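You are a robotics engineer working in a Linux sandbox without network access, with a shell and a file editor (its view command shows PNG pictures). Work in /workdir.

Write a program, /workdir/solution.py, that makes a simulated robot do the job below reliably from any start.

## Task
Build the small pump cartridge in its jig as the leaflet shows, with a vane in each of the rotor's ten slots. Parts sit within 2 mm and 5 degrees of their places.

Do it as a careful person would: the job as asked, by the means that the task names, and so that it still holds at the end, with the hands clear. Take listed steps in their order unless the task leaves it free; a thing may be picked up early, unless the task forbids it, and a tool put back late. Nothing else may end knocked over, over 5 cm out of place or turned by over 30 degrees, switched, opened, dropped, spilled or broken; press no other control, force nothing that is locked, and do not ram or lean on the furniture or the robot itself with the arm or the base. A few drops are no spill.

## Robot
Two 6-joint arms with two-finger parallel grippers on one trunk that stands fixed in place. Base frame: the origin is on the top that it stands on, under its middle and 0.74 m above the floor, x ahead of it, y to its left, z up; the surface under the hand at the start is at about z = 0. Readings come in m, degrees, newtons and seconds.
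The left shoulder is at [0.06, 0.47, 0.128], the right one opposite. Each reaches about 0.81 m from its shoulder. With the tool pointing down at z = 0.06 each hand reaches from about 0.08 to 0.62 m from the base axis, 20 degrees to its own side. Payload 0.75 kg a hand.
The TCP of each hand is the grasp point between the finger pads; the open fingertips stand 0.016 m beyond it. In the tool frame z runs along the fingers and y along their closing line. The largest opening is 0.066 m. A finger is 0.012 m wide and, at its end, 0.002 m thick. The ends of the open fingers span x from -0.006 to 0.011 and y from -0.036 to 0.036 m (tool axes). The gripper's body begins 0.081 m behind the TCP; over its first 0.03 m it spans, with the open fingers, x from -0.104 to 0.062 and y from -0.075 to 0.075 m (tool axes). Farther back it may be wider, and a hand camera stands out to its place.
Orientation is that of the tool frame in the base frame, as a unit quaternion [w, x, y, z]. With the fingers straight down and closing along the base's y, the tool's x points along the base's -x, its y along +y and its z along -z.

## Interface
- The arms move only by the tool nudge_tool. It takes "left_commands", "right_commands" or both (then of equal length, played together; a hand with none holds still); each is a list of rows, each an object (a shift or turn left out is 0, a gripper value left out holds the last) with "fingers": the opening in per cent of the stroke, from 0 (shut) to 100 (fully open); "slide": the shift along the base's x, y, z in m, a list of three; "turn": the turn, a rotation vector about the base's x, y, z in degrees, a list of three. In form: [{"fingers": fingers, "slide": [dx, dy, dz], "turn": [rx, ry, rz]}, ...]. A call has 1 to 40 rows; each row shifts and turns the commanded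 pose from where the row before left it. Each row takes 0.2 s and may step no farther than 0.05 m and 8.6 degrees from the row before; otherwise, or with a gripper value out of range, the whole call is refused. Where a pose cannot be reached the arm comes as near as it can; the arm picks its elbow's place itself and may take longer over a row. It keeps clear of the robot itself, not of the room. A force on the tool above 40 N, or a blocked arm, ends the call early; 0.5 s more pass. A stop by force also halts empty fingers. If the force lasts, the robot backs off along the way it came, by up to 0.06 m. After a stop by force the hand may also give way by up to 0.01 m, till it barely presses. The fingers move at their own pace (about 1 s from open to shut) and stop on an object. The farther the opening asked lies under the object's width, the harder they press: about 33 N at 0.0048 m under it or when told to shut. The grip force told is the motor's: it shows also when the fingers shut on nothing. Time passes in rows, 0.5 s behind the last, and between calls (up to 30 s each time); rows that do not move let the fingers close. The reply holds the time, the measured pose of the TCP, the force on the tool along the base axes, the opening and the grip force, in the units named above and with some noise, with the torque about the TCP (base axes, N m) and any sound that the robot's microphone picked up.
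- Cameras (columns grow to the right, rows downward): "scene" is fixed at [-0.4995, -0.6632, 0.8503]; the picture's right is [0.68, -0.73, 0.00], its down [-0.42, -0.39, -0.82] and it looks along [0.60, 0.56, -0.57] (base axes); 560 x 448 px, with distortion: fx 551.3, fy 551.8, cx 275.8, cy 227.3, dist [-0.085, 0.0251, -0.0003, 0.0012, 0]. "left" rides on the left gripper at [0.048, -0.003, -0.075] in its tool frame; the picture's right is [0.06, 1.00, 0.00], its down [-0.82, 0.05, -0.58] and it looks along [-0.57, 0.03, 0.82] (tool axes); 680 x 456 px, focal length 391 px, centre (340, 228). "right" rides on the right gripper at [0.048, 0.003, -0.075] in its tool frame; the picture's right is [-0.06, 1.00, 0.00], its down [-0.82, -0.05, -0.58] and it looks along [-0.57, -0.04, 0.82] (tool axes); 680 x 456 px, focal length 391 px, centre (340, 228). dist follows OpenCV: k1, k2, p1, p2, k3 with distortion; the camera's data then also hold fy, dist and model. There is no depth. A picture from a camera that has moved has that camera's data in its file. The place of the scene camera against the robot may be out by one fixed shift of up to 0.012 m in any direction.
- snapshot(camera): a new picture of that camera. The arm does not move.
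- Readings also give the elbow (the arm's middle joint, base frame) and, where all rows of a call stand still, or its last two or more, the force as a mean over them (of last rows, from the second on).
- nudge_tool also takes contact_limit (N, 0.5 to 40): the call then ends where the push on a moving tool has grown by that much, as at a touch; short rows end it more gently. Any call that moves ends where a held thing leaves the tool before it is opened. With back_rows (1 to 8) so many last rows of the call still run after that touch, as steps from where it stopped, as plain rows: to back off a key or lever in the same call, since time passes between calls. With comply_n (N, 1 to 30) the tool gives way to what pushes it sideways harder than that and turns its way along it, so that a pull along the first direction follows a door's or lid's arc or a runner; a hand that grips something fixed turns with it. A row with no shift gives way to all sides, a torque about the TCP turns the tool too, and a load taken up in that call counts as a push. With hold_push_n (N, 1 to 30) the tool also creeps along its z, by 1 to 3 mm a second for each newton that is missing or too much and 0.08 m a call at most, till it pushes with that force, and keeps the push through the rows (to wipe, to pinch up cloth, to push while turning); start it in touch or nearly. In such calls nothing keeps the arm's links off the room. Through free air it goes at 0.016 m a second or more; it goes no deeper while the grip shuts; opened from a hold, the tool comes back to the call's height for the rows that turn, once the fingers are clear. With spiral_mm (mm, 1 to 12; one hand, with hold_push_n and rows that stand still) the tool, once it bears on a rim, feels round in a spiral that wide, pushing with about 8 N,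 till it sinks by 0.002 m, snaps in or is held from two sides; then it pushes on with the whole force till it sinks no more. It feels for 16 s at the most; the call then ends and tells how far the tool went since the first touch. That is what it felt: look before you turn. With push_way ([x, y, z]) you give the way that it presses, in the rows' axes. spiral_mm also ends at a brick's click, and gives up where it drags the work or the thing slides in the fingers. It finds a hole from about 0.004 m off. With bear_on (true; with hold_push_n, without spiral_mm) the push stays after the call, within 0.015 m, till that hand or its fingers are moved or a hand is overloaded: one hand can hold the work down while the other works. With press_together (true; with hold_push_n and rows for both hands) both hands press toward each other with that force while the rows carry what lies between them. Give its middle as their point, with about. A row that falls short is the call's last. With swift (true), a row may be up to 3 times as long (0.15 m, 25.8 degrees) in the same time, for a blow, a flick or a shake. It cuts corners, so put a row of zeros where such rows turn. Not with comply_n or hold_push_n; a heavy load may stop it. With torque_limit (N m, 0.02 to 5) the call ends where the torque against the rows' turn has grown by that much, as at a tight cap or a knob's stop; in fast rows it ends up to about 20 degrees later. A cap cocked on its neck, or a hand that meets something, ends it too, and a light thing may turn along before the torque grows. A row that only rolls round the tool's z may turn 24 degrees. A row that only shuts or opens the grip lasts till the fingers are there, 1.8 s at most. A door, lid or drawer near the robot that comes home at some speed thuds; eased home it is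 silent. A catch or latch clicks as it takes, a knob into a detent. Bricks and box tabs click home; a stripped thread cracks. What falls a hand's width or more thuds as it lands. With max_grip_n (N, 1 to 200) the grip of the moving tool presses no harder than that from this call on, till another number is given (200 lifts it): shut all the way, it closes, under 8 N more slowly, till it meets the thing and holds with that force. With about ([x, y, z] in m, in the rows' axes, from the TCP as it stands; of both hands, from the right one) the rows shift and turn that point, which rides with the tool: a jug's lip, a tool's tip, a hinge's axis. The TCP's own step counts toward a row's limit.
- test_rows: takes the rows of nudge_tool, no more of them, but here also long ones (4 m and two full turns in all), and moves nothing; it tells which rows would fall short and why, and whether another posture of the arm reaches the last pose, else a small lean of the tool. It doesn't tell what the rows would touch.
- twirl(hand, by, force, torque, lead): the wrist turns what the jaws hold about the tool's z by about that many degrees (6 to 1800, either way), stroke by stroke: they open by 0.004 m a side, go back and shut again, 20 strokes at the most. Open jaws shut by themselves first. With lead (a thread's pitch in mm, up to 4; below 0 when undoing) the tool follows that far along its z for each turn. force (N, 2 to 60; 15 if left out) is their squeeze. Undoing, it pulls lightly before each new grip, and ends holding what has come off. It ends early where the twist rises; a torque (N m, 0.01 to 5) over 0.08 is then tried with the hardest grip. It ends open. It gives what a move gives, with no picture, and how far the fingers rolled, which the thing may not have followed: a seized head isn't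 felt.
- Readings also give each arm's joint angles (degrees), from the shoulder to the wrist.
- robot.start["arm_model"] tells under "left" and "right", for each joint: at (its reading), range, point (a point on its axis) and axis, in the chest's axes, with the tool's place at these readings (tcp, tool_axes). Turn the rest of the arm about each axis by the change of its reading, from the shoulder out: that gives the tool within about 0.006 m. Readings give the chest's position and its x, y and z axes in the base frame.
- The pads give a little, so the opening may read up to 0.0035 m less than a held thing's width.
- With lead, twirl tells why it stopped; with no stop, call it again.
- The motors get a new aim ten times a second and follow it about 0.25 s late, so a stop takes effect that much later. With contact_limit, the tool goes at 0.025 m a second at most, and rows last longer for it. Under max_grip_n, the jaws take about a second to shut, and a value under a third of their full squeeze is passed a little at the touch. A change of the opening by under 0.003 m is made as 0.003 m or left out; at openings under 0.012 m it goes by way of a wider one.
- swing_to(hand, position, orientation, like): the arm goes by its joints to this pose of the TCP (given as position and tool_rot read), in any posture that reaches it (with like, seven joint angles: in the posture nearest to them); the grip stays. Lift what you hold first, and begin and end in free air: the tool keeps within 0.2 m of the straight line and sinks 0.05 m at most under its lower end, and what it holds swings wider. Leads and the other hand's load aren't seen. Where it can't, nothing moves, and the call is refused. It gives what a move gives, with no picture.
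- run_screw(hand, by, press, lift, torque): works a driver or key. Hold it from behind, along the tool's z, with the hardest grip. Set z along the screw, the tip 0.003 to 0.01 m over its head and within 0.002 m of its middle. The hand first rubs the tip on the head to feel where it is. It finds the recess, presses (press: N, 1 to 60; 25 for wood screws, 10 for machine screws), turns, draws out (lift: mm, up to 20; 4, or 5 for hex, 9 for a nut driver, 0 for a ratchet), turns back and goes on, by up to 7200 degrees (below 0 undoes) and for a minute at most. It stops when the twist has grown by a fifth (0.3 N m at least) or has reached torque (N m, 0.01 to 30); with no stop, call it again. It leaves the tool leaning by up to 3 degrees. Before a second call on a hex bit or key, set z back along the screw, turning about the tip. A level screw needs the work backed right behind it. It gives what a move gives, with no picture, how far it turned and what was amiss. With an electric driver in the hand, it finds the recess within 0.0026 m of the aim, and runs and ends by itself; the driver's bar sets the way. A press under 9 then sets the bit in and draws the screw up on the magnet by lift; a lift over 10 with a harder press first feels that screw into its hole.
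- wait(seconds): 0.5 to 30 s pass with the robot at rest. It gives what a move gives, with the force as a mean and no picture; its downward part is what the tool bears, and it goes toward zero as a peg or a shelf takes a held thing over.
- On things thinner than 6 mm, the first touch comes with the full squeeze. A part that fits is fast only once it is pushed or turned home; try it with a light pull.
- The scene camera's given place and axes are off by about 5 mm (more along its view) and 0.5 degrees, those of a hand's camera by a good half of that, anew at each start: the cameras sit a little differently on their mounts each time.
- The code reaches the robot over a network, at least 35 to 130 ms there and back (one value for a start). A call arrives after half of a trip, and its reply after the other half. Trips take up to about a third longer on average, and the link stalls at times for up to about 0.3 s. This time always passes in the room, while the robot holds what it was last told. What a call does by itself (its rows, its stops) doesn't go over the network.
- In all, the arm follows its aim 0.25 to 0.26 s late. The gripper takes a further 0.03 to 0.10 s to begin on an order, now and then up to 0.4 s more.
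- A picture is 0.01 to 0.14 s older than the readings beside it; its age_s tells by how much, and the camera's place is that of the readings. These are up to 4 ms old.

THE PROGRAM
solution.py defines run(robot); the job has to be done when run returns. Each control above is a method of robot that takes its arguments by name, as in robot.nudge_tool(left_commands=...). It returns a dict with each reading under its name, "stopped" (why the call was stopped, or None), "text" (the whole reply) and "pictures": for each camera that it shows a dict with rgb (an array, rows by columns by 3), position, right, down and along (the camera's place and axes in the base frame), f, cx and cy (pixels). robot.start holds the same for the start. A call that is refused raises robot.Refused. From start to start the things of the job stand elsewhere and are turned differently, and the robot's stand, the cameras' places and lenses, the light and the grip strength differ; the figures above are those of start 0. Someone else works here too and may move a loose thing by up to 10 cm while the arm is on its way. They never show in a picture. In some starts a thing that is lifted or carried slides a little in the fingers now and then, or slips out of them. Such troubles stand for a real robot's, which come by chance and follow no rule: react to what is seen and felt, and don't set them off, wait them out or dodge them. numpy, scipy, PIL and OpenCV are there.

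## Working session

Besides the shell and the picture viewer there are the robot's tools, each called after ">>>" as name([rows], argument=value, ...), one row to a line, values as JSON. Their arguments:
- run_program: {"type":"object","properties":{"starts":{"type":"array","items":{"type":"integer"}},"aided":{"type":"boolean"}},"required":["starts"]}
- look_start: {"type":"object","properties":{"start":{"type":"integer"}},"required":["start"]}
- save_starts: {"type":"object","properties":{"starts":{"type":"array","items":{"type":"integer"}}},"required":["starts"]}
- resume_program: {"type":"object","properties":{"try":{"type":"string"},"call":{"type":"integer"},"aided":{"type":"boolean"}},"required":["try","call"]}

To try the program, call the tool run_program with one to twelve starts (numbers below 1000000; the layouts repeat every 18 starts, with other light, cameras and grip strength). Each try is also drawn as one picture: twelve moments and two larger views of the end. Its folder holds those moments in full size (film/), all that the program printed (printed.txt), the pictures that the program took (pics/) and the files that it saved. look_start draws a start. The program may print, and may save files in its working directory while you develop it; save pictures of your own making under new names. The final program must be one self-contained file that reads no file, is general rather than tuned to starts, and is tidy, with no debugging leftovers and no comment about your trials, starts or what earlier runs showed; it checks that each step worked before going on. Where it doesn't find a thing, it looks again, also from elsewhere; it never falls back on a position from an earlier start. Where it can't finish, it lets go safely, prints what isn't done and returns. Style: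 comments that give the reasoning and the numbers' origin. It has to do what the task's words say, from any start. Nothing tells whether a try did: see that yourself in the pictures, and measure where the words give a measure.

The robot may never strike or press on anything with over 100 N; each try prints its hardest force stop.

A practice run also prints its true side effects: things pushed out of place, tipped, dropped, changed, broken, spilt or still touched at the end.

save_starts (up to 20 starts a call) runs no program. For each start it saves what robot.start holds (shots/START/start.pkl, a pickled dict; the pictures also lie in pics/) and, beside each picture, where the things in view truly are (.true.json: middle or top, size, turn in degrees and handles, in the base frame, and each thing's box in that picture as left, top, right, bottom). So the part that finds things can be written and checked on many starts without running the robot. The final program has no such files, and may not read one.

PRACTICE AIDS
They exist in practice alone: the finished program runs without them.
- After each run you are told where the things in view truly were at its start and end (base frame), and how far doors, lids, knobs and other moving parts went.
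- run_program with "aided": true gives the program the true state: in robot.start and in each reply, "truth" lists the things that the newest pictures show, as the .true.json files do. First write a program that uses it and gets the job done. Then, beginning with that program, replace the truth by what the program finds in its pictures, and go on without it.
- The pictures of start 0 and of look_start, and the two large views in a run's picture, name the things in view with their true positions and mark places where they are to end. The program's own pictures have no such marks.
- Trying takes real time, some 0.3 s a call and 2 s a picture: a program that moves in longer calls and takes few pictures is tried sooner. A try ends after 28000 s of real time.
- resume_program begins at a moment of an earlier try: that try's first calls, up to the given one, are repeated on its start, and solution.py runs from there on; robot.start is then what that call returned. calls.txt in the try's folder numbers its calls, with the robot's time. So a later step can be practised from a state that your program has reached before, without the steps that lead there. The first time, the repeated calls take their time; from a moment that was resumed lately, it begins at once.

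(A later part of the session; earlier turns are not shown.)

```bash
cd /workdir && cat src/c_vision.py
```

```text
# ---------------------------------------------------------------- finding things in a picture

Sighting = namedtuple("Sighting", "pose score seen")   # score: how well the edges agree, 0 to 1


def best_of(shape, sightings):
    """One that is mostly hidden counts for less."""
    return max(sightings, key=lambda s: s.score * min(1.0, s.seen / (0.4 * len(shape.edges))),
               default=Sighting(None, 0.0, 0))


def has_room(shape, T, others):
    """Whether a thing could lie so, rather than in the bench or in other bodies."""
    core = apply(T, shape.edges[:, :3] * [0.97, 0.97, 0.6] + UP * 0.2 * shape.faces[-1])
    return core[:, 2].min() > -5 and all(other.solid(apply(inv(place), core)).mean() < 0.2 for other, place in others)


class View:
    """A picture from a hand's camera, with the pose of that camera."""

    def __init__(self, picture, tool, mount, opening):
        self.rgb = picture["rgb"].astype(np.float32)
        self.smooth = cv2.GaussianBlur(self.rgb, (0, 0), 0.7)
        self.focal = picture["f"]
        self.middle = np.array([picture["cx"], picture["cy"]]) - 0.5
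        self.size = np.array(self.rgb.shape[1::-1])
        self.tool, self.mount = tool, mount
        self.free = np.ones(self.rgb.shape[:2], np.uint8)
        if opening is not None:
            self.mask_fingers(opening)

    @property
    def camera(self):
        return self.tool @ self.mount

    def foreseen(self, tool):
        """The same view from another pose of the tool, to tell what would be seen from there."""
        view = copy.copy(self)
        view.tool = tool
        return view

    def mask_fingers(self, opening):
        """Each finger hides a wedge, and its carriage all that lies beside and below that."""
        for side in (-1, 1):
            corners = finger_corners(opening, side)
            outline = self.project(apply(self.tool, corners))
            root = outline[-2] + 1.9 * (outline[-1] - outline[-2])
            outward = 900 * unit(self.project(apply(self.tool, corners[-1] + [0, side, 0])) - outline[-1])
            polygon = np.vstack([outline[1] + 3 * (outline[0] - outline[1]), outline[1:-1], root,
                                 root + outward, root + outward + [0, 900]])
            cv2.fillPoly(self.free, [np.round(polygon).astype(np.int32)], 0)
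        self.free = cv2.erode(self.free, np.ones((5, 5), np.uint8))

    def project(self, points):
        local = apply(inv(self.camera), points)
        return local[..., :2] / np.maximum(local[..., 2:], 1.0) * self.focal + self.middle

    def shows(self, pixels, border=3):
        inside = ((pixels > border) & (pixels < self.size - 1 - border)).all(-1)
        column, row = np.moveaxis(np.clip(pixels, 0, self.size - 1).astype(int), -1, 0)
        return inside & (self.free[row, column] > 0)

    def colours(self, pixels, picture=None):
        pixels = pixels.astype(np.float32)
        return cv2.remap(self.smooth if picture is None else picture, pixels[..., 0], pixels[..., 1],
                         cv2.INTER_CUBIC, borderMode=cv2.BORDER_REPLICATE)

    def unhidden(self, points, bodies):
        """Which points have a clear line to the camera past the bodies (shape, pose)."""
        ways = unit(self.camera[:3, 3] - points)
        clear = self.shows(self.project(points))
        for shape, T in bodies:
            first = np.maximum(((apply(T, UP * 20) - points) * ways).sum(1) - 55, 0)
            rays = points[:, None] + (first[:, None] + np.r_[1.2, 2, 3, 4.5, 6:110:2])[..., None] * ways[:, None]
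            clear[clear] = ~shape.solid(apply(inv(T), rays[clear])).any(1)
        return clear

    def outline(self, shape, T, others=()):
        """The edge samples that should be seen: their points in the thing's frame, their
        pixels, the direction to their left in the picture and their dark side."""
        edges = [shape.edges]
        eye = apply(inv(T), self.camera[:3, 3])
        for x, y, radius, low, high in shape.posts:
            way = eye[:2] - (x, y)
            spread = np.degrees(np.arccos(min(1.0, radius / norm(way))))
            for angle in bearing(way) + np.array([-spread, spread]):
                foot = polar(radius, angle) + (x, y, 0)
                edges.append(line(foot + UP * low, foot + UP * high, spacing=3))
        edges = np.vstack(edges)
        edges = edges[self.unhidden(apply(T, edges[:, :3]), [(shape, T), *others])]
        pixels = self.project(apply(T, edges[:, :3]))
        along = unit(self.project(apply(T, edges[:, :3] + 0.1 * edges[:, 3:6])) - pixels)
        return edges[:, :3], pixels, along[:, ::-1] * [1, -1], edges[:, 6]

    def nearest_edges(self, pixels, normals, dark, reach):
        """Offset and contrast of the best edge within reach pixels across each sample."""
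        across = np.arange(-reach - 1, reach + 1.01, 0.5)
        spots = pixels[:, None] + across[:, None] * normals[:, None]
        colours = self.colours(spots)
        slope = colours[:, 2:] - colours[:, :-2]
        contrast = np.linalg.norm(slope, axis=2) * (slope.sum(2) * dark[:, None] <= 0)
        before, here, after = contrast[:, :-2], contrast[:, 1:-1], contrast[:, 2:]
        across = across[2:-2]
        peaks = (here >= before) & (here >= after) & self.shows(spots[:, 2:-2], 1)
        merit = np.sqrt(here) * peaks * np.exp(-0.5 * (across / (0.8 * reach)) ** 2)
        best = np.arange(len(pixels)), merit.argmax(1)
        bend = np.minimum(before[best] - 2 * here[best] + after[best], -1e-6)
        offset = across[best[1]] + 0.5 * np.clip(0.5 * (before[best] - after[best]) / bend, -0.5, 0.5)
        return offset, here[best] * (merit[best] > 0)

    def agreement(self, pixels, normals, dark):
        """The share of samples that lie on an edge of their own direction, less those across one."""
        offset, contrast = self.nearest_edges(pixels, normals, dark, 2.5)
        spots = pixels + offset[:, None] * normals
        along = normals[:, ::-1] * [1, -1]
        sides = self.colours(spots[:, None] + 0.5 * np.stack([along, -along], 1))
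        lengthwise = ((sides[:, 0] - sides[:, 1]) ** 2).sum(1)
        straight = (contrast ** 2 - lengthwise) / (contrast ** 2 + lengthwise + 25)
        return float(np.mean(straight * np.exp(-0.5 * offset ** 2)))

    def fit(self, shape, guess, slack, others=(), reaches=(6, 4, 3, 2, 2), start=None):
        """Pulls a thing's outline onto the picture's edges. slack holds how far the pose may
        lie from the guess: along and about the guess's own x, y and z."""
        T = guess if start is None else start
        stiffness = 1.0 / np.square(slack)
        for reach in reaches:
            points, pixels, normals, dark = self.outline(shape, T, others)
            if len(points) < 12:
                return Sighting(T, 0.0, 0)
            offset, contrast = self.nearest_edges(pixels, normals, dark, reach)
            found = pixels + offset[:, None] * normals
            trust = np.clip((contrast - 4) / 20, 0, 1)

            def misses(twist):
                return ((self.project(apply(guess @ nudged(np.eye(4), twist), points)) - found) * normals).sum(1)
            twist = twist_to(np.eye(4), inv(guess) @ T)
            miss = misses(twist)
            slopes = np.column_stack([(misses(twist + step) - miss) / 0.01 for step in 0.01 * np.eye(6)])
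            change = np.zeros(6)
            for scale in (reach / 2, reach / 4, reach / 5):
                weighted = slopes.T * (trust / (1 + ((miss + slopes @ change) / scale) ** 2))
                change = -np.linalg.solve(weighted @ slopes + np.diag(stiffness), weighted @ miss + stiffness * twist)
            T = guess @ nudged(np.eye(4), twist + change)
        points, pixels, normals, dark = self.outline(shape, T, others)
        if len(points) < 12:
            return Sighting(T, 0.0, 0)
        return Sighting(T, self.agreement(pixels, normals, dark), len(points))

    def edge_directions(self, frame, z, grid):
        """The picture as seen from straight above on one plane, reduced to the direction of
        its edges: a complex number of twice that angle, so that either polarity counts."""
        x, y = np.meshgrid(grid, grid)
        pixels = self.project(apply(frame, np.dstack([x, y, np.full(x.shape, z)])))
        distance = norm(apply(frame, UP * z) - self.camera[:3, 3])
        blurred = cv2.GaussianBlur(self.rgb, (0, 0), max(0.6, 0.45 * (grid[1] - grid[0]) * self.focal / distance))
        plan = self.colours(pixels, blurred)
        slope = (cv2.Sobel(plan, -1, 1, 0) + 1j * cv2.Sobel(plan, -1, 0, 1)) / 8
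        shown = cv2.erode(self.shows(pixels).astype(np.uint8), np.ones((3, 3), np.uint8))
        return (slope ** 2).sum(2) / ((abs(slope) ** 2).sum(2) + 40) * shown

    def search(self, shape, frame, radius, yaws, count=1, cell=1.2):
        """The likeliest poses, each with its merit, of a thing that stands on the frame's plane
        within radius of its origin, by correlating edge directions."""
        half = int((radius + np.hypot(*shape.edges[:, :2].T).max()) / cell) + 2
        size = cv2.getOptimalDFTSize(2 * half)
        grid = (np.arange(size) - half) * cell
        spectra = [np.fft.fft2(self.edge_directions(frame, z, grid)) for z in shape.faces]
        scores = []
        for yaw in yaws:
            total = 0
            for z, spectrum in zip(shape.faces, spectra):
                edges = moved(shape.edges[shape.edges[:, 2] == z], level((0, 0, 0), yaw))
                kernel = np.zeros((size, size), np.complex64)
                column, row = np.round(edges[:, :2].T / cell).astype(int)
                np.add.at(kernel, (row, column), -(edges[:, 3] + 1j * edges[:, 4]) ** 2)
                total = total + spectrum * np.fft.fft2(kernel).conj()
            scores.append(np.fft.ifft2(total).real)
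        best, best_yaw = np.max(scores, 0), np.argmax(scores, 0)
        best[np.hypot(*np.meshgrid(grid, grid)) > radius] = 0
        poses = []
        for _ in range(count):
            row, column = np.unravel_index(best.argmax(), best.shape)
            poses.append((best[row, column], frame @ level((grid[column], grid[row], 0), yaws[best_yaw[row, column]])))
            best[np.hypot(*np.meshgrid(grid - grid[column], grid - grid[row])) < 12] = 0
        return poses

    def find(self, shape, frame, radius, slack, yaw_range=180, others=(), count=1, cell=1.2):
        """Search, then fit; the best sighting."""
        reach = min(yaw_range, shape.period / 2)
        yaws = np.linspace(-reach, reach, 2 * int(reach / 3.5) + 1)
        return best_of(shape, [self.fit(shape, guess, slack, others)
                               for _, guess in self.search(shape, frame, radius, yaws, count, cell)])

    def find_askew(self, shape, centre, radius, heights, others):
        """Finds a round part that may lie on something or lean on it. Its circles alone
        pick the likely heights and tilts; only for those is its turn searched."""
        circles = shape._replace(edges=repeated([shape.edges], np.arange(12) * shape.period / 12))
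        tilts = [polar(tilt, 360 * i / count) for tilt, count in ((0, 1), (9, 6), (18, 10), (28, 14), (40, 16))
                 for i in range(count)]
        guesses = [guess for height in heights for tilt in tilts
                   for guess in self.search(circles, pose((*centre[:2], height), rot(tilt)), radius, [0], 2, 2.0)]
        picked = []
        for _, guess in sorted(guesses, key=lambda pair: -pair[0]):
            if len(picked) < 20 and has_room(shape, guess, others):
                picked += [guess] * (sum(norm((guess - T)[:3, 3]) < 20 for T in picked) < 5)
        sightings = [self.find(shape, T, 4, [10, 10, 15, 10, 10, 10], others=others) for T in picked]
        return best_of(shape, [s for s in sightings if has_room(shape, s.pose, others)])
```

```bash
cd /workdir && cat src/d_arm.py
```

```text
# ---------------------------------------------------------------- the arms

JOINTS = [0, 1, 3, 4, 5, 6]       # of the seven readings, the third belongs to no joint
STROKE = 66.0
TRAVEL_HEIGHT = 150.0             # of the TCP: whatever hangs from it then clears the pins by 25 mm
# Friction: a moving joint trails its command by this much, and rests while the command is nearer.
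PLAY = np.array([0.18, 0.63, 0.45, 0.22, 0.28, 0.32])
BASE_LIMIT = 77.5                 # turned a degree less than this, an arm meets the robot's body
# The gripper's rail, bracket and camera in the tool frame, as the other hand's camera shows them.
GRIPPER_BODY = np.array([[x, y, -81] for x in (-22, 22) for y in range(-75, 76, 25)]
                        + [[x, y, -102] for x in (-104, -75, -45) for y in (-40, 0, 40)]
                        + [[x, y, z] for x, z in ((44, -68), (64, -80)) for y in (-15, 15)])


def gripper_hull(opening):
    """Points on the outside of the gripper and its fingers, in the tool frame."""
    fingers = [[x, side * (opening / 2 + y), z] for side in (-1, 1)
               for x, y, z in ((-2, 2, 15), (9, 2, 15), (-12, 15, -15), (14, 15, -15), (-20, 35, -45), (22, 35, -45))]
    return np.vstack([GRIPPER_BODY, fingers])


class Chain:
    """An arm's kinematics."""

    def __init__(self, model, chest):
        self.home = np.array(model["at"])[JOINTS]
        self.limits = np.array(model["range"])[JOINTS]
        self.limits[0, 1] = BASE_LIMIT
        self.limits[2, 0] += 33   # this bend in the elbow keeps 15 mm of reach in hand for the command's lead
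        self.points = np.array(model["point"])[JOINTS] * 1000 + chest
        self.axes = unit(np.array(model["axis"])[JOINTS])
        self.tool = pose(np.array(model["tcp"]) * 1000 + chest,
                         Rotation.from_matrix(np.array(model["tool_axes"]).T).as_matrix())
        self.shoulder = self.points[1]

    def forward(self, angles):
        """The tool's pose and its Jacobian."""
        T, points, axes = np.eye(4), [], []
        for point, axis, change in zip(self.points, self.axes, angles - self.home):
            points.append(apply(T, point))
            axes.append(T[:3, :3] @ axis)
            turn = rot(axis * change)
            T = T @ pose(point - turn @ point, turn)
        T = T @ self.tool
        return T, np.vstack([np.radians(np.cross(axes, T[:3, 3] - np.array(points))).T, np.transpose(axes)])

    def solve(self, goal):
        """Joint angles for a pose in the elbow-up posture, or None if it is out of reach."""
        angles = np.array([bearing(goal[:3, 3] - self.shoulder) * self.axes[0, 2], 0, 80, 0, 100, 0])
        T, jacobian = self.forward(angles)
        angles[5] += wrap(yaw_of(goal @ inv(T))) * np.sign(jacobian[5, 5])
        for _ in range(16):
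            T, jacobian = self.forward(angles)
            miss = twist_to(T, goal)
            if norm(miss) < 0.01:
                return np.r_[angles[:5], wrap(angles[5])]
            change = np.linalg.solve(jacobian.T @ jacobian + 1e-3 * np.eye(6), jacobian.T @ miss)
            angles += change * min(1.0, 25 / abs(change).max())
        return None

    def margin(self, angles):
        """Degrees to the nearest joint limit."""
        return min((angles - self.limits[:, 0]).min(), (self.limits[:, 1] - angles).min())


class Arm:
    """One arm with its camera. self.pose is the TCP's reading, corrected by the joint offsets
    found so far. Every move is sent as the difference between a goal and that pose, so sag and
    friction make the arm stop short rather than overshoot."""

    def __init__(self, robot, side):
        self.robot, self.side = robot, side
        self.sign = 1 if side == "left" else -1
        self.chain = Chain(robot.start["arm_model"][side], np.array(robot.start["chest position"]) * 1000)
        self.offsets, self.mount_known = np.zeros(6), False
        self.jig = None           # where this arm, once calibrated, sees the jig; the two differ by up to 25 mm
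        self.holding = 0.0        # the opening, while something is held
        self.lead = np.zeros(6)   # how far each joint's command is ahead of it, apart from the sag
        self.shunned = []         # poses that it failed to get to
        along = unit(np.array([-0.5738, 0.0345 * self.sign, 0.8183]))
        down = unit(np.cross(along, [0.06 * self.sign, 0.9982, 0]))
        self.mount = pose([47.6, -2.9 * self.sign, -75.7], np.array([np.cross(down, along), down, along]).T)
        self.note(robot.start)
        self.calibrate_mount(robot.start["pictures"][side])

    def note(self, reply):
        w, x, y, z = reply[f"{self.side}_tool_rot"]
        self.reading = pose(np.array(reply[f"{self.side}_position"]) * 1000,
                            Rotation.from_quat([x, y, z, w]).as_matrix())
        self.angles = np.array(reply[f"{self.side}_joint angles"])[JOINTS]
        self.opening = reply[f"{self.side}_gripper_width"] * 1000
        self.force = np.array(reply[f"{self.side}_force"])
        self.halted = reply["stopped"]
        self.stopped = self.halted or next((reply[key] for key in reply if "out of reach" in key), None)
        self.reply = reply  #D

    def corrected(self, reading, angles, offsets):
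        return reading @ inv(self.chain.forward(angles)[0]) @ self.chain.forward(angles + offsets)[0]

    @property
    def pose(self):
        return self.corrected(self.reading, self.angles, self.offsets)

    # ------------------------------------------------------------ moving

    def in_joints(self, twists):
        return np.linalg.solve(self.chain.forward(self.angles)[1], np.transpose(twists)).T

    def play(self, twists, opening=None, rest=1):
        """Sends one row for each twist, then some that stand still while the arm catches up."""
        rows = [{"slide": (twist[:3] / 1000).tolist(), "turn": twist[3:].tolist()} for twist in twists]
        rows += [{} for _ in range(rest)]
        if opening is not None:
            rows[0]["fingers"] = float(np.clip(100 * opening / STROKE, 0, 100))
            self.holding = 0.0
        before = self.reading
        for first in range(0, len(rows), 40):
            try:
                self.note(self.robot.nudge_tool(**{f"{self.side}_commands": rows[first:first + 40]}))
            except self.robot.Refused as refusal:
                raise Trouble(f"a move was refused: {refusal}") from refusal
            if self.stopped:
                break
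        self.track_lead(self.in_joints(np.reshape(twists, (-1, 6))), self.in_joints(twist_to(before, self.reading)))
        if self.opening < 0.6 * self.holding:
            self.holding = 0.0
            raise Slip("it slipped out of the fingers")
        if self.halted:
            raise Halt(self.halted)

    def track_lead(self, steps, went):
        """Over a short move the readings tell the lead; over a long one the sag changes too much."""
        if self.stopped:
            self.lead = np.zeros(6)
        elif abs(steps).sum(0).max() < 3:
            lead = np.clip(self.lead + steps.sum(0) - went, -1.2 * PLAY, 1.2 * PLAY)
            self.lead = np.where(abs(went) > 0.25, (lead + PLAY * np.sign(went)) / 2, lead)
        else:
            for step in steps:
                self.lead = np.clip(self.lead + step, -PLAY, PLAY)

    def slack(self, twist):
        """The row that takes up the play of those joints that the twist is going to move."""
        wanted = self.in_joints(twist)
        way = np.sign(wanted)
        missing = way * np.maximum(PLAY - way * self.lead, 0) * np.minimum(abs(wanted) / 0.12, 1)
        return self.chain.forward(self.angles)[1] @ missing

    def creep(self, twist, step=3.0):
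        """A short, straight move, slow enough for the arm not to swing on at its end."""
        count = int(max(norm(twist[:3]) / step, norm(twist[3:]) / 3)) + 1
        self.play([self.slack(twist)] + [twist / count] * count)

    def lift(self, height):
        self.creep(np.r_[UP * max(height, 0), 0, 0, 0], step=6)

    def come_down(self, goal, tolerance, tries=6):
        """Steps down to a pose, correcting sideways on the way. Turning back up would cost the
        shoulder's whole play and shake the rest, so the pose may end a little low."""
        for _ in range(tries):
            miss = twist_to(self.pose, goal)
            if norm(miss[:2]) < tolerance and miss[2] > -1.5 and norm(miss[3:]) < 1:
                break
            miss[2] = min(0.0, miss[2] if miss[2] > -4 else 0.75 * miss[2])
            self.creep(miss)

    def go(self, *goals, speed=35.0, opening=None):
        """Legs through the goals, eased in and out. A short leg is straight. A long one swings as
        the joints do, which keeps them inside their ranges, but its height changes evenly."""
        path, angles = [self.reading], self.angles
        for goal in goals:
            end = self.chain.solve(goal)
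            if end is None:
                raise Trouble(f"the {self.side} arm cannot reach {np.round(goal[:3, 3])}")
            end = end - self.offsets
            here, there = path[-1], self.chain.forward(end)[0]
            rounding = twist_to(self.chain.forward(angles)[0], here)
            way = twist_to(here, there)
            count = int(1.5 * max(norm(way[:3]) / speed, max(norm(way[3:]), *abs(end - angles)[3:]) / 7)) + 1
            for t in np.arange(1, count + 1) / count:
                t = t * t * (3 - 2 * t)
                T = nudged(self.chain.forward(angles + t * (end - angles))[0], rounding * (1 - t))
                even = slice(0 if norm(way[:2]) < 40 else 2, 3)
                T[even, 3] = here[even, 3] + t * way[even]
                path.append(T)
            angles = end
        twists = []
        for a, b in zip(path, path[1:]):
            twist = twist_to(a, b)
            parts = int(max(norm(twist[:3]) / 49, norm(twist[3:]) / 8.4)) + 1
            twists += [twist / parts] * parts
        self.play(twists, opening)

    def travel(self, goal, opening=None):
        """Up, across above everything on the bench, and down to the goal. At the edge of its
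        reach the arm may break off a row; it then goes on from there."""
        for _ in range(4):
            here = self.pose
            corners = [at_height(T, TRAVEL_HEIGHT) for T in (here, goal) if T[2, 3] < TRAVEL_HEIGHT - 12]
            if norm((goal - here)[:2, 3]) < 25 and norm(rotvec(goal @ inv(here))) < 20:
                corners = []
            try:
                self.go(*[T for T in corners if self.chain.solve(T) is not None], goal, opening=opening)
            except Halt:
                self.lift(TRAVEL_HEIGHT - self.pose[2, 3])
                continue
            if not self.stopped or norm((goal - self.pose)[:3, 3]) < 20:
                return
        self.shunned.append(goal)
        raise Trouble(f"the {self.side} arm does not get there")

    def grip(self, opening):
        """Moves the fingers alone and waits until they stand still."""
        self.play([], opening, rest=2)
        for _ in range(4):
            before = self.opening
            self.play([], rest=1)
            if abs(self.opening - before) < 0.3:
                break

    def take_hold(self, width):
        """Shuts the fingers on something of about that width."""
        self.grip(0.0)
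        if abs(self.opening - width) > min(3.0, 0.6 * width):
            raise Trouble(f"the fingers shut to {self.opening:.1f} mm instead of {width:.1f} mm")
        self.holding = self.opening

    def let_go(self, lift):
        """Opens just enough to come free, as other things may stand close by, and draws back."""
        self.grip(max(14.0, self.opening + 11))
        self.lift(lift)

    # ------------------------------------------------------------ choosing poses

    def strain(self, goal, heavy=False):
        """How awkward a pose is for the joints; infinite if it is out of reach. With the elbow bent
        by under 50 degrees and a heavy part in the hand, friction alone reads as the 40 N that end a move."""
        angles = self.chain.solve(goal)
        margin = 0 if angles is None else self.chain.margin(angles - self.offsets)
        if margin < 2.5:
            return np.inf
        failures = sum(norm(twist_to(T, goal) * [1, 1, 0.3, 1, 1, 1]) < 30 for T in self.shunned)
        return (2 * max(0, 8 - margin) + 0.02 * abs(angles - self.angles).sum()
                + 0.12 * heavy * max(0, 70 - angles[2]) ** 2 + 80 * failures)

    def aimed_at(self, point, distance, yaw, lean):
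        """The tool pose that shows a point in the free part of the picture, above the fingertips."""
        axes = pointing_down(yaw, lean)
        ray = self.mount[:3, :3] @ unit(np.array([0, -0.2, 1]))
        return pose(point - axes @ (self.mount[:3, 3] + distance * ray), axes)

    # ------------------------------------------------------------ seeing

    def look(self):
        self.play([])   # a picture may be older than the readings, so stand still first
        picture = self.robot.snapshot(camera=self.side)["pictures"][self.side]
        if not self.mount_known and self.opening > STROKE - 1:
            self.calibrate_mount(picture)
        return View(picture, self.pose, self.mount, self.opening)

    def calibrate_mount(self, picture):
        """The camera sits some 2 mm differently each time; the open fingers' outline tells how."""
        view = View(picture, np.eye(4), self.mount, None)
        fingers = view.fit(finger_shape(self.opening), np.eye(4), [3, 3, 3, 0.25, 0.25, 0.25],
                           reaches=(30, 20, 12, 8, 5, 3, 2, 2))
        if fingers.score > 0.8:
            self.mount, self.mount_known = inv(fingers.pose) @ self.mount, True

    def calibrate_joints(self, records):
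        """Finds the joint offsets under which all sightings of one thing agree and show it level
        on the bench. A record is a reading, its joint angles and the thing in the tool frame.
        Returns the thing's pose."""
        def misses(x):
            landmark = level(x[6:9], x[9])
            errors = [twist_to(landmark, self.corrected(reading, angles, x[:6]) @ thing) / [0.4, 0.4, 0.4, 0.3, 0.3, 0.2]
                      for reading, angles, thing in records]
            return np.r_[np.ravel(errors), x[:6] / [1, 1, 1, 2, 2, 2], x[8] / 4]
        first = records[0][0] @ records[0][2]
        x = least_squares(misses, np.r_[self.offsets, first[:3, 3], yaw_of(first)], loss="soft_l1").x
        self.offsets = x[:6]
        return level(x[6:9], x[9])
```

```bash
cd /workdir && cat src/e_bench.py
```

```text
# ---------------------------------------------------------------- keeping track of the bench

ROUGH = [20, 20, 10, 4, 4, 10]      # slack of a fit before the arm is calibrated
LEVEL = [20, 20, 5, 0.7, 0.7, 10]   # and after, for a thing that stands on the bench
WIDE = (16, 12, 8, 6, 4, 3, 2, 2)   # reaches of a fit that may start 4 mm off
GOOD = 0.55                         # true fits score 0.5 to 0.9; wrong ones that a wide search turns up, 0.5 at most
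FAIR = 0.42                         # where a thing is expected and missing, the fit scores under 0.3
STEEP, OBLIQUE = (10, -10, -28), (-10, -28)   # the tool's leans for looking, the best first
# Spots to look at, likely ones first; a picture from 330 mm shows about 130 mm round each.
SURVEY = {"left": [(260, 120), (260, 300), (110, 160), (390, 150), (390, 320), (110, 340), (260, 470), (400, 470)],
          "right": [(240, -100), (380, -50), (130, -150), (140, 0), (260, -250), (390, -250), (110, -320)]}
# What the gripper has to keep clear of: half sizes of a box, the radius of a rim round it, its top.
BULK = {"jig": (0, 0, 46, PIN_TOP), "rotor": (0, 0, 31, BODY), "ring": (0, 0, 46, BODY),
        "cover": (0, 0, 46, BOSS_TOP), "block": (24, 62, 0, 38), "mast": (0, 0, 40, 500),
        "left base": (0, 0, 60, 180), "right base": (0, 0, 60, 180)}


class Bench:
    """Knows where things were last seen, and finds them again."""

    def __init__(self, robot):
        self.arms = [Arm(robot, "left"), Arm(robot, "right")]
        self.places = {f"{arm.side} base": at_height(pose(arm.chain.shoulder), 0) for arm in self.arms}
        self.places["mast"] = np.eye(4)
        self.active = None

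    def park(self, arm):
        arm.play([])
        arm.travel(pose([250, 390 * arm.sign, 240], pointing_down(0)))

    def use(self, arm):
        """Sends the other arm out of the way."""
        if self.active is not arm:
            self.park(next(other for other in self.arms if other is not arm))
            self.active = arm
            if arm.jig is not None:
                self.places["jig"] = arm.jig
            arm.play([])

    def crowding(self, goal, opening, ignoring=()):
        """A cost for how near the gripper comes to things: 0 from 15 mm on, 60 at a touch.
        The leaflet leans back at the far side of the bench, so reaching there costs too."""
        hull = apply(goal, gripper_hull(opening))
        total = 0.5 * max(0, (hull[:, 0] - 0.5 * hull[:, 2]).max() - 370)
        total += 4 * max(0, 15 - apply(goal, GRIPPER_BODY)[:, 2].min())
        for name, place in self.places.items():
            if name not in ignoring:
                *half, rim, top = BULK[name]
                local = apply(inv(place), hull)
                beside = np.linalg.norm(np.maximum(abs(local[:, :2]) - half, 0), axis=1) - rim
                gap = np.maximum(beside, local[:, 2] - top).min()
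                total += 4 * max(0, 15 - gap) + 20 * max(0, -gap)
        return total

    def cost(self, arm, goal, opening=STROKE, ignoring=()):
        """How awkward a pose is, for the joints and for want of room."""
        return arm.strain(goal) + self.crowding(goal, opening, ignoring)

    def look_at(self, arm, point, distance, earlier=(), leans=STEEP):
        """A view of a point from a convenient pose, as unlike the earlier views as may be; or None."""
        options = []
        for lean, yaw in product(leans, range(0, 360, 30)):
            T = arm.aimed_at(point, distance, yaw, lean)
            apart = [norm(twist_to(T, view.tool) * [1, 1, 1, 0.5, 0.5, 0.5]) for view in earlier]
            cost = self.cost(arm, T)
            if cost < 70:
                options.append((cost + 0.2 * abs(lean - leans[0]) - 0.3 * min(apart + [120]), T))
        if not options:
            return None
        self.use(arm)
        try:
            arm.travel(min(options, key=lambda option: option[0])[1], opening=STROKE)
        except Trouble:
            return None
        return arm.look()

    def views_of(self, arm, point, distances, leans=STEEP):
        """Views of a point, one after another as they are asked for, each from elsewhere."""
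        views = []
        for distance in distances:
            view = self.look_at(arm, point, distance, views, leans)
            if view is not None:
                views.append(view)
                yield view

    def spot(self, view, shape, near, radius, slack, cell):
        """Notes a thing's place if the view shows most of it, standing within radius of a point.
        Ring, cover and plate share their outline and holes, so it must also fit better than those."""
        sighting = view.find(shape, level((*near[:2], 0), 0), radius, slack, count=4, cell=cell)
        if sighting.score < GOOD or sighting.seen < 0.45 * len(shape.edges):
            return False
        if shape is RING or shape is COVER:
            for twin in (JIG, COVER if shape is RING else RING):
                if view.find(twin, at_height(upright(sighting.pose), 0), 50, slack, cell=cell).score > sighting.score:
                    return False
        self.places[shape.name] = sighting.pose if slack is LEVEL else upright(sighting.pose)
        return True

    def survey(self, shapes):
        """Looks over the bench, spot by spot, until all the shapes are found; then once more, from
        nearer and from other sides."""
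        missing, earlier = list(shapes), []
        arms = sorted(self.arms, key=lambda arm: arm is not (self.active or self.arms[0]))
        for distance in (330, 270):
            for arm in arms:
                for x, y in SURVEY[arm.side]:
                    view = self.look_at(arm, np.array([x, y, 20.0]), distance, earlier if distance < 300 else ())
                    if view is not None:
                        earlier.append(view)
                        missing = [shape for shape in missing if not self.spot(view, shape, (x, y), 220, ROUGH, 2.0)]
                    if not missing:
                        return
        raise Trouble("cannot find the " + ", ".join(shape.name for shape in missing))

    def locate(self, arm, shape, others=()):
        """Looks for a thing round its last place, as it may have been moved, or have fallen onto
        the others; then everywhere."""
        last = self.places[shape.name][:3, 3] * [1, 1, 0]
        for view in self.views_of(arm, last + UP * shape.faces[-1], (220, 300, 260)):
            if self.spot(view, shape, last, 130, LEVEL, 1.5):
                return
            if others:
                sighting = view.find_askew(shape, last, 110, range(0, 85, 14), others)
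                print('askew', None if sighting.pose is None else P(sighting.pose), sighting.score, sighting.seen)  #D
                if sighting.score > GOOD:
                    self.places[shape.name] = sighting.pose
                    return
        self.survey([shape])

    def calibrate(self, arm, shape):
        """Looks at the jig from several sides to find the arm's joint offsets."""
        records = []
        for view in self.views_of(arm, apply(self.places["jig"], UP * shape.faces[-1]), (230, 200, 190, 200, 160)):
            sighting = view.find(shape, self.places["jig"], 60, ROUGH, yaw_range=12, count=2, cell=1.5)
            if sighting.score > GOOD:
                records.append((arm.reading, arm.angles, inv(view.tool) @ sighting.pose))
                self.places["jig"] = arm.calibrate_joints(records)
        if len(records) < 3:
            raise Trouble(f"the {arm.side} camera does not show the jig well")
        arm.jig = self.places["jig"]
```

```bash
cd /workdir && cat src/f_parts.py
```

```text
# ---------------------------------------------------------------- putting one thing into another

PUSH = 7.0      # how far the command goes below a rim; the arm presses with about 1 N for each mm
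ENTERED = 6.3   # this far below the rim, a part is in: the cover sinks by 9 mm on both pins, by 4.5 mm on one
HOVER = 35.0    # height of the fingertips above a thing for the last look before it is gripped
IN_HAND = [2, 2, 2, 3, 3, 3]
# The pins' chamfers catch a hole from 1.2 mm off, so spots 1.5 mm apart leave no gap.
SPOTS = [np.zeros(2)] + [polar(1.5, angle)[:2] for angle in range(0, 360, 60)]


def grasp_at(point, depth, yaw, lean):
    """The tool pose that has the pads reach depth below a point on a thing's top."""
    axes = pointing_down(yaw, lean)
    return pose(point - UP * depth / 2 - axes @ (FINGERTIP - UP * depth / 2), axes)


def reach_for(arm, goal, back, tolerance):
    """Brings the open fingers down on both sides of a thing, from the shift back."""
    arm.come_down(pose(back) @ goal, 0.9)
    arm.come_down(goal, tolerance, tries=4)
    print('at grasp', twist_to(goal, arm.pose))  #D
    if arm.pose[2, 3] > goal[2, 3] + 3:
        arm.shunned.append(goal)
        raise Trouble("the fingers do not get down beside it")


def see_held(view, shape, held):
    """A held thing's pose in the tool frame. It can only have slid along the pads or turned between them."""
    slides = [(0, 0)] + [(down, turn) for down in (0, 4, 8) for turn in (0, 8, -8, 16, -16) if down or turn]
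    best = Sighting(None, 0.0, 0)
    for down, turn in slides:
        slid = raised(view.tool @ pose(axes=rot([0, turn, 0])) @ held, -down)
        best = max(best, view.fit(shape, slid, IN_HAND, reaches=WIDE), key=lambda s: s.score)
        if best.score > GOOD:
            break
    if best.score < FAIR:
        raise Trouble("it does not sit in the fingers as it should")
    print('held', twist_to(np.eye(4), inv(view.tool @ held) @ best.pose))  #D
    return inv(view.tool) @ best.pose


def touch_down(arm, goal):
    """Lines up just above the pose at which a held thing meets its hole, and pushes lightly past it."""
    arm.come_down(raised(goal, 3), 0.6)
    print('  entry', twist_to(goal, arm.pose))  #D
    arm.creep(twist_to(arm.pose, raised(goal, -PUSH)), step=1.5)


def feel_in(arm, rim, held):
    """Lowers a held part to the pose rim, where it meets the pins or the shaft. Each move scatters
    by about 0.6 mm, so where it stays on them it is slid round under a light push. Returns whether
    it went in."""
    touch_down(arm, rim @ inv(held))
    command = -PUSH
    for spot in np.repeat(SPOTS, 3, axis=0):
        miss = apply(rim, (*spot, 0)) - (arm.pose @ held)[:3, 3]
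        print('  feel', spot, twist_to(np.eye(4), inv(rim) @ arm.pose @ held), arm.force)  #D
        if miss[2] > ENTERED:
            return True
        way = np.r_[miss[:2] * min(1.0, 1.5 / norm(miss[:2])), 0, 0, 0, 0] * (norm(miss[:2]) > 0.35)
        way += arm.slack(way)
        way[2] = min(0.0, -miss[2] - PUSH - command)
        command += way[2]
        count = int(max(norm(way[:2]) / 0.6, -way[2] / 1.5)) + 1
        arm.play([way / count] * count)
    return (arm.pose @ held)[2, 3] < rim[2, 3] - ENTERED


def sink(arm, height, push=2 * PUSH, command=np.inf):
    """Lets the tool down to a height, or until it bears on something with about push newtons, and
    returns how far it stays above. A slight rocking keeps a close fit from wedging."""
    command = min(command, arm.pose[2, 3])
    for attempt in range(8):
        left = arm.pose[2, 3] - height
        print('  sink', round(left, 1), round(command - height, 1), PT(arm.pose), arm.force)  #D
        way = min(left, push, command - arm.pose[2, 3] + push)
        if left < 1 or way < 1:
            break
        count = int(way / 1.5) + 1
        rocking = [np.r_[0, 0, 0, polar(0.6 * (attempt > 1), 90 * row)] for row in range(4 * (count // 4))]
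        rocking += [np.zeros(6)] * (count % 4)
        arm.play([np.r_[-UP * way / count, 0, 0, 0] + rock for rock in rocking])
        command -= way
    return arm.pose[2, 3] - height


# ---------------------------------------------------------------- rotor, ring and cover

# built: how it looks in its place; top, width: of what is gripped; depth: how far the fingertips
# reach below that top; opening: of the fingers before; seat: the height of its underside when built
# in; entry: the height at which it first meets the jig; release: how far above its seat it is let
# go (the finger in the ring's bore cannot pass the rotor; the others are pressed down lightly)
Part = namedtuple("Part", "shape built top width depth opening seat entry release")
PARTS = {"rotor": Part(ROTOR, ROTOR, BODY, 62.0, 18.0, STROKE, PLATE_TOP, SHAFT_TOP - 2, -3.0),
         "ring": Part(RING, FILLED_RING, BODY, 12.9, 13.0, 30.0, PLATE_TOP, PIN_TOP, 15.0),
         "cover": Part(COVER, COVER, BOSS_TOP, 36.6, 11.0, 52.0, STACK_TOP, PIN_TOP, -3.0)}
Plan = namedtuple("Plan", "cost arm grasp turn")


def grasps_for(part):
    """Ways to hold a part, in its own frame. Rotor and boss are held across; the ring is too wide
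    for that and is held by its wall. The tool may lean about the line along which it closes."""
    for lean in (0, 10, -10, 18, -18, 25, -25, 32, -32, 40, -40, 48, -48):
        for yaw in range(0, 360, 15):
            if part.shape is not RING:
                yield grasp_at(UP * part.top, part.depth, yaw, lean), 0.5 * abs(lean)
                continue
            for side in (-90, 90):
                way = polar(1, yaw + side)
                wall = (RING_RADIUS + cam_radius(yaw + side)) / 2
                yield grasp_at(UP * part.top + way * wall, part.depth, yaw, lean), 0.5 * abs(lean) + 6 * abs(way[0])


class Builder(Bench):
    """Puts the large parts on the plate."""

    def __init__(self, robot):
        super().__init__(robot)
        self.built = {}     # name: the part's shape and its pose on the plate

    def stack(self, without=()):
        """The plate with what is built on it."""
        return combined([(PLATE, np.eye(4))] + [body for name, body in self.built.items() if name not in without])

    def ready(self, arm):
        self.use(arm)
        if arm.jig is None:
            self.calibrate(arm, self.stack() if self.built else JIG)

    def see_jig(self, view, others=(), loaded=False):
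        """Renews the jig's place from a view, if that shows it well. The rotor may have turned, so
        it is left out as soon as the ring gives enough edges. Past a large part too little of the
        jig shows to tell its distance, so its height and tilt are then taken as known."""
        shape, jig = self.stack(["rotor"] if "ring" in self.built else []), upright(self.active.jig)
        slack = [3, 3, 0.15, 0.15, 0.15, 0.7] if loaded else [5, 5, 4, 0.7, 0.7, 1.5]
        if len(view.outline(shape, jig, others)[0]) < 60:
            return False
        sighting = view.fit(shape, jig, slack, others, WIDE)
        if sighting.score < GOOD:
            sighting = max(sighting, view.find(shape, jig, 20, slack, 7, others, count=3), key=lambda s: s.score)
        if sighting.score < FAIR or sighting.seen < 50:
            return False
        self.places["jig"] = sighting.pose
        if not loaded:
            self.active.jig = sighting.pose
        return True

    def plan(self, part):
        """The best arm, grasp and turn for taking a part from its place to the jig."""
        place, jig, name = self.places[part.shape.name], self.places["jig"], part.shape.name
        best = Plan(np.inf, None, None, None)
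        for arm in self.arms:
            if norm(place[:2, 3] - arm.chain.shoulder[:2]) > 700:
                continue
            for grasp, cost in grasps_for(part):
                cost += (arm is not self.active) * 5
                if cost < best.cost:
                    cost += self.cost(arm, place @ grasp, part.opening, [name])
                if cost < best.cost:
                    cost += arm.strain(at_height(place @ grasp, TRAVEL_HEIGHT), heavy=True)
                    cost += self.crowding(backed(place @ grasp, part.depth + HOVER), part.opening, [name]) / 2
                for turn in np.arange(90 if part.shape is ROTOR else 0, 450, part.shape.period):
                    if cost >= best.cost:
                        break
                    goal = jig @ level(UP * part.seat, turn) @ grasp
                    if part.shape is ROTOR and abs((inv(jig) @ goal)[0, 1]) > 0.6:
                        continue    # the fingers would come down on the pins
                    total = (cost + self.cost(arm, goal, part.opening, [name, "jig"])
                             + arm.strain(at_height(goal, TRAVEL_HEIGHT), heavy=True))
                    if total < best.cost:
                        best = Plan(total, arm, grasp, turn)
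        return best

    def take(self, part):
        """Finds a part and grips it. Returns the plan and the part's pose in the tool frame."""
        shape = part.shape
        arm = self.plan(part).arm or self.active
        self.ready(arm)
        self.locate(arm, shape, [(self.stack(), self.places["jig"])])
        plan = self.plan(part)
        arm = plan.arm
        if arm is None:
            raise Trouble("no arm reaches both it and the jig")
        self.ready(arm)
        print('PLAN', shape.name, plan.cost, arm.side, plan.turn, 'lean', 180 - tilt_of(plan.grasp))  #D
        arm.travel(backed(self.places[shape.name] @ plan.grasp, part.depth + HOVER), opening=part.opening)
        sighting = arm.look().find(shape, self.places[shape.name], 15, ROUGH, 5, [(self.stack(), self.places["jig"])])
        if sighting.score < GOOD:
            raise Trouble("it is no longer where it was")
        reach_for(arm, sighting.pose @ plan.grasp, sighting.pose[:3, 2] * (part.depth + 5), 1.5)
        arm.take_hold(part.width)
        return plan, inv(arm.pose) @ sighting.pose

    def put(self, part, plan, held):
        """Carries the held part to the jig and lowers it to its seat."""
        arm, shape = plan.arm, part.shape

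        def seat(height):
            return self.places["jig"] @ level(UP * height, plan.turn)

        def blindness(T):
            """The part hides the jig from right above it, so the jig is first seen from beside."""
            seen = view.foreseen(T).outline(self.stack(), self.places["jig"], [(shape, T @ held)])[0]
            return (self.cost(arm, T, ignoring=[shape.name]) + arm.strain(T, heavy=True) - min(len(seen), 200) / 2
                    + 0.5 * norm(((T @ held) - seat(0))[:2, 3]))

        def look():
            nonlocal held
            view = arm.look()
            held = see_held(view, shape, held)
            return self.see_jig(view, [(shape, view.tool @ held)], loaded=True)
        view = arm.look()
        asides = sorted((nudged(seat(PIN_TOP + 25) @ inv(held), np.r_[polar(far, angle), 0, 0, 0])
                         for far in (45, 70, 100) for angle in range(0, 360, 30)), key=blindness)
        arm.lift(45)
        for aside in asides[:5]:
            try:
                arm.travel(aside)
                seen = look()
                arm.go(seat(PIN_TOP + 22) @ inv(held), speed=15)
                arm.come_down(seat(part.entry + 10) @ inv(held), 1.5, tries=2)
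                if (look() or seen) and feel_in(arm, seat(part.entry), held):
                    if sink(arm, (seat(part.seat + part.release) @ inv(held))[2, 3]) < 5:
                        return
            except Halt:
                arm.play([])
            arm.lift(PIN_TOP + 20 - (arm.pose @ held)[2, 3])
        raise Trouble("it does not go in")

    def press(self, arm, point, height):
        """Pushes down with the shut fingertips from above a point until they are at a height."""
        goal = min((grasp_at(point, 0, yaw, lean) for lean in (0, -20) for yaw in range(0, 360, 30)),
                   key=lambda T: self.cost(arm, T, 0, ["jig"]))
        arm.travel(raised(goal, 25), opening=0.0)
        arm.come_down(raised(goal, 4), 1.0)
        sink(arm, goal[2, 3] + height - point[2])
        arm.lift(45)

    def sits(self, part):
        """Looks whether a part sits in its place. One that hangs on the way there is pressed down."""
        arm, name, presses = self.active, part.shape.name, 0
        self.ready(arm)
        for view in self.views_of(arm, apply(arm.jig, UP * STACK_TOP), (170, 190, 170, 210)):
            jig = upright(arm.jig)
            sighting = best_of(part.built, [
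                view.find(part.built, jig @ pose(UP * height), 8, [3, 3, 5, 2, 2, 10],
                          18 if part.shape is ROTOR else 7, [(self.stack(), jig)])
                for height in np.arange(part.seat, part.entry + 1, 7)])
            if sighting.score < FAIR:
                continue
            found = inv(jig) @ sighting.pose
            print('SEATED', name, P(found), sighting.score)  #D
            if found[2, 3] < part.seat + 3 and tilt_of(found) < 4:
                self.built[name] = part.built, level(UP * part.seat, yaw_of(found) if part.shape is ROTOR else 0)
                self.see_jig(view)
                return True
            if presses == 2 or found[2, 3] > part.entry - 4:
                break
            radius = {"rotor": 16, "ring": 40, "cover": 14}[name]
            point = max(apply(sighting.pose, [[0, y, part.top] for y in (-radius, radius)]), key=lambda p: p[2])
            self.press(arm, point, jig[2, 3] + part.seat + part.top - 3)
            presses += 1
        return False

    def put_back(self, arm, source):
        """Sets a held thing down where it was taken, or failing that where the hand is."""
        try:
            arm.travel(raised(source, 30))
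            arm.come_down(raised(source, 15), 0.6)
        finally:
            while arm.pose[2, 3] > source[2, 3] + 30 and sink(arm, arm.pose[2, 3] - 25) < 10:
                pass
            sink(arm, source[2, 3])

    def attempt(self, part):
        """One go at bringing a part to the jig. Its place is noted wherever it leaves the hand."""
        plan, held = self.take(part)
        source = plan.arm.pose
        try:
            self.put(part, plan, held)
        except Trouble:
            if plan.arm.holding:
                plan.arm.shunned.append(source)
                self.put_back(plan.arm, source)
            raise
        finally:
            self.places[part.shape.name] = at_height(upright(plan.arm.pose @ held), 0)

    def build_in(self, name):
        """Goes on until the part is seen in its place; even one that has slipped may have got there."""
        for _ in range(8):
            with tolerating(f"The {name}"):
                self.attempt(PARTS[name])
            with tolerating(f"The {name}"):
                self.active.let_go(45)
                if norm((self.places[name] - self.places["jig"])[:2, 3]) < 30 and self.sits(PARTS[name]):
                    del self.places[name]
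                    return
        raise Trouble(f"the {name} could not be built in")

    def turn_stack(self, arm, turn):
        """Turns the plate with all that is on it, by the cover's boss."""
        cover = PARTS["cover"]
        grasps = [(pose(UP * cover.seat) @ grasp, cost) for grasp, cost in grasps_for(cover)]
        grasp = min(grasps, key=lambda pair: pair[1] + self.cost(arm, arm.jig @ pair[0], cover.opening, ["jig"]))[0]
        arm.travel(backed(arm.jig @ grasp, cover.depth + HOVER), opening=cover.opening)
        self.see_jig(arm.look())
        reach_for(arm, arm.jig @ grasp, UP * (cover.depth + 5), 1.0)
        arm.take_hold(cover.width)
        plate, goal = inv(arm.pose) @ arm.jig, arm.jig @ level((0, 0, 0), turn)
        for _ in range(5):
            arm.creep(twist_to(arm.pose, goal @ inv(plate)) * [1, 1, 0, 0, 0, 1], step=1.5)
            print('turned', twist_to(goal, arm.pose @ plate), arm.force)  #D
            if abs(yaw_of(inv(goal) @ arm.pose @ plate)) < 0.5:
                break
        arm.jig = self.places["jig"] = goal

    def square_up(self):
        """The plate turns freely in its jig, and a part that goes onto the pins may take it round
        by some degrees. From 2 degrees on it is turned back."""
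        arm = self.active
        for view in self.views_of(arm, apply(arm.jig, UP * PLATE_TOP), (200, 220) * 4):
            if not self.see_jig(view):
                continue
            foot = view.find(FOOT, arm.jig, 3, [1, 1, 1, 0.3, 0.3, 10], 25, [(self.stack(), arm.jig)])
            if foot.score > FAIR and foot.seen >= 30:
                turn = yaw_of(inv(arm.jig) @ foot.pose)
                print('SQUARE', round(turn, 1))  #D
                if abs(turn) < 2:
                    return
                with tolerating("The plate"):
                    self.turn_stack(arm, turn)
                arm.let_go(45)
        raise Trouble("the plate is not seen to stand square in its jig")
```

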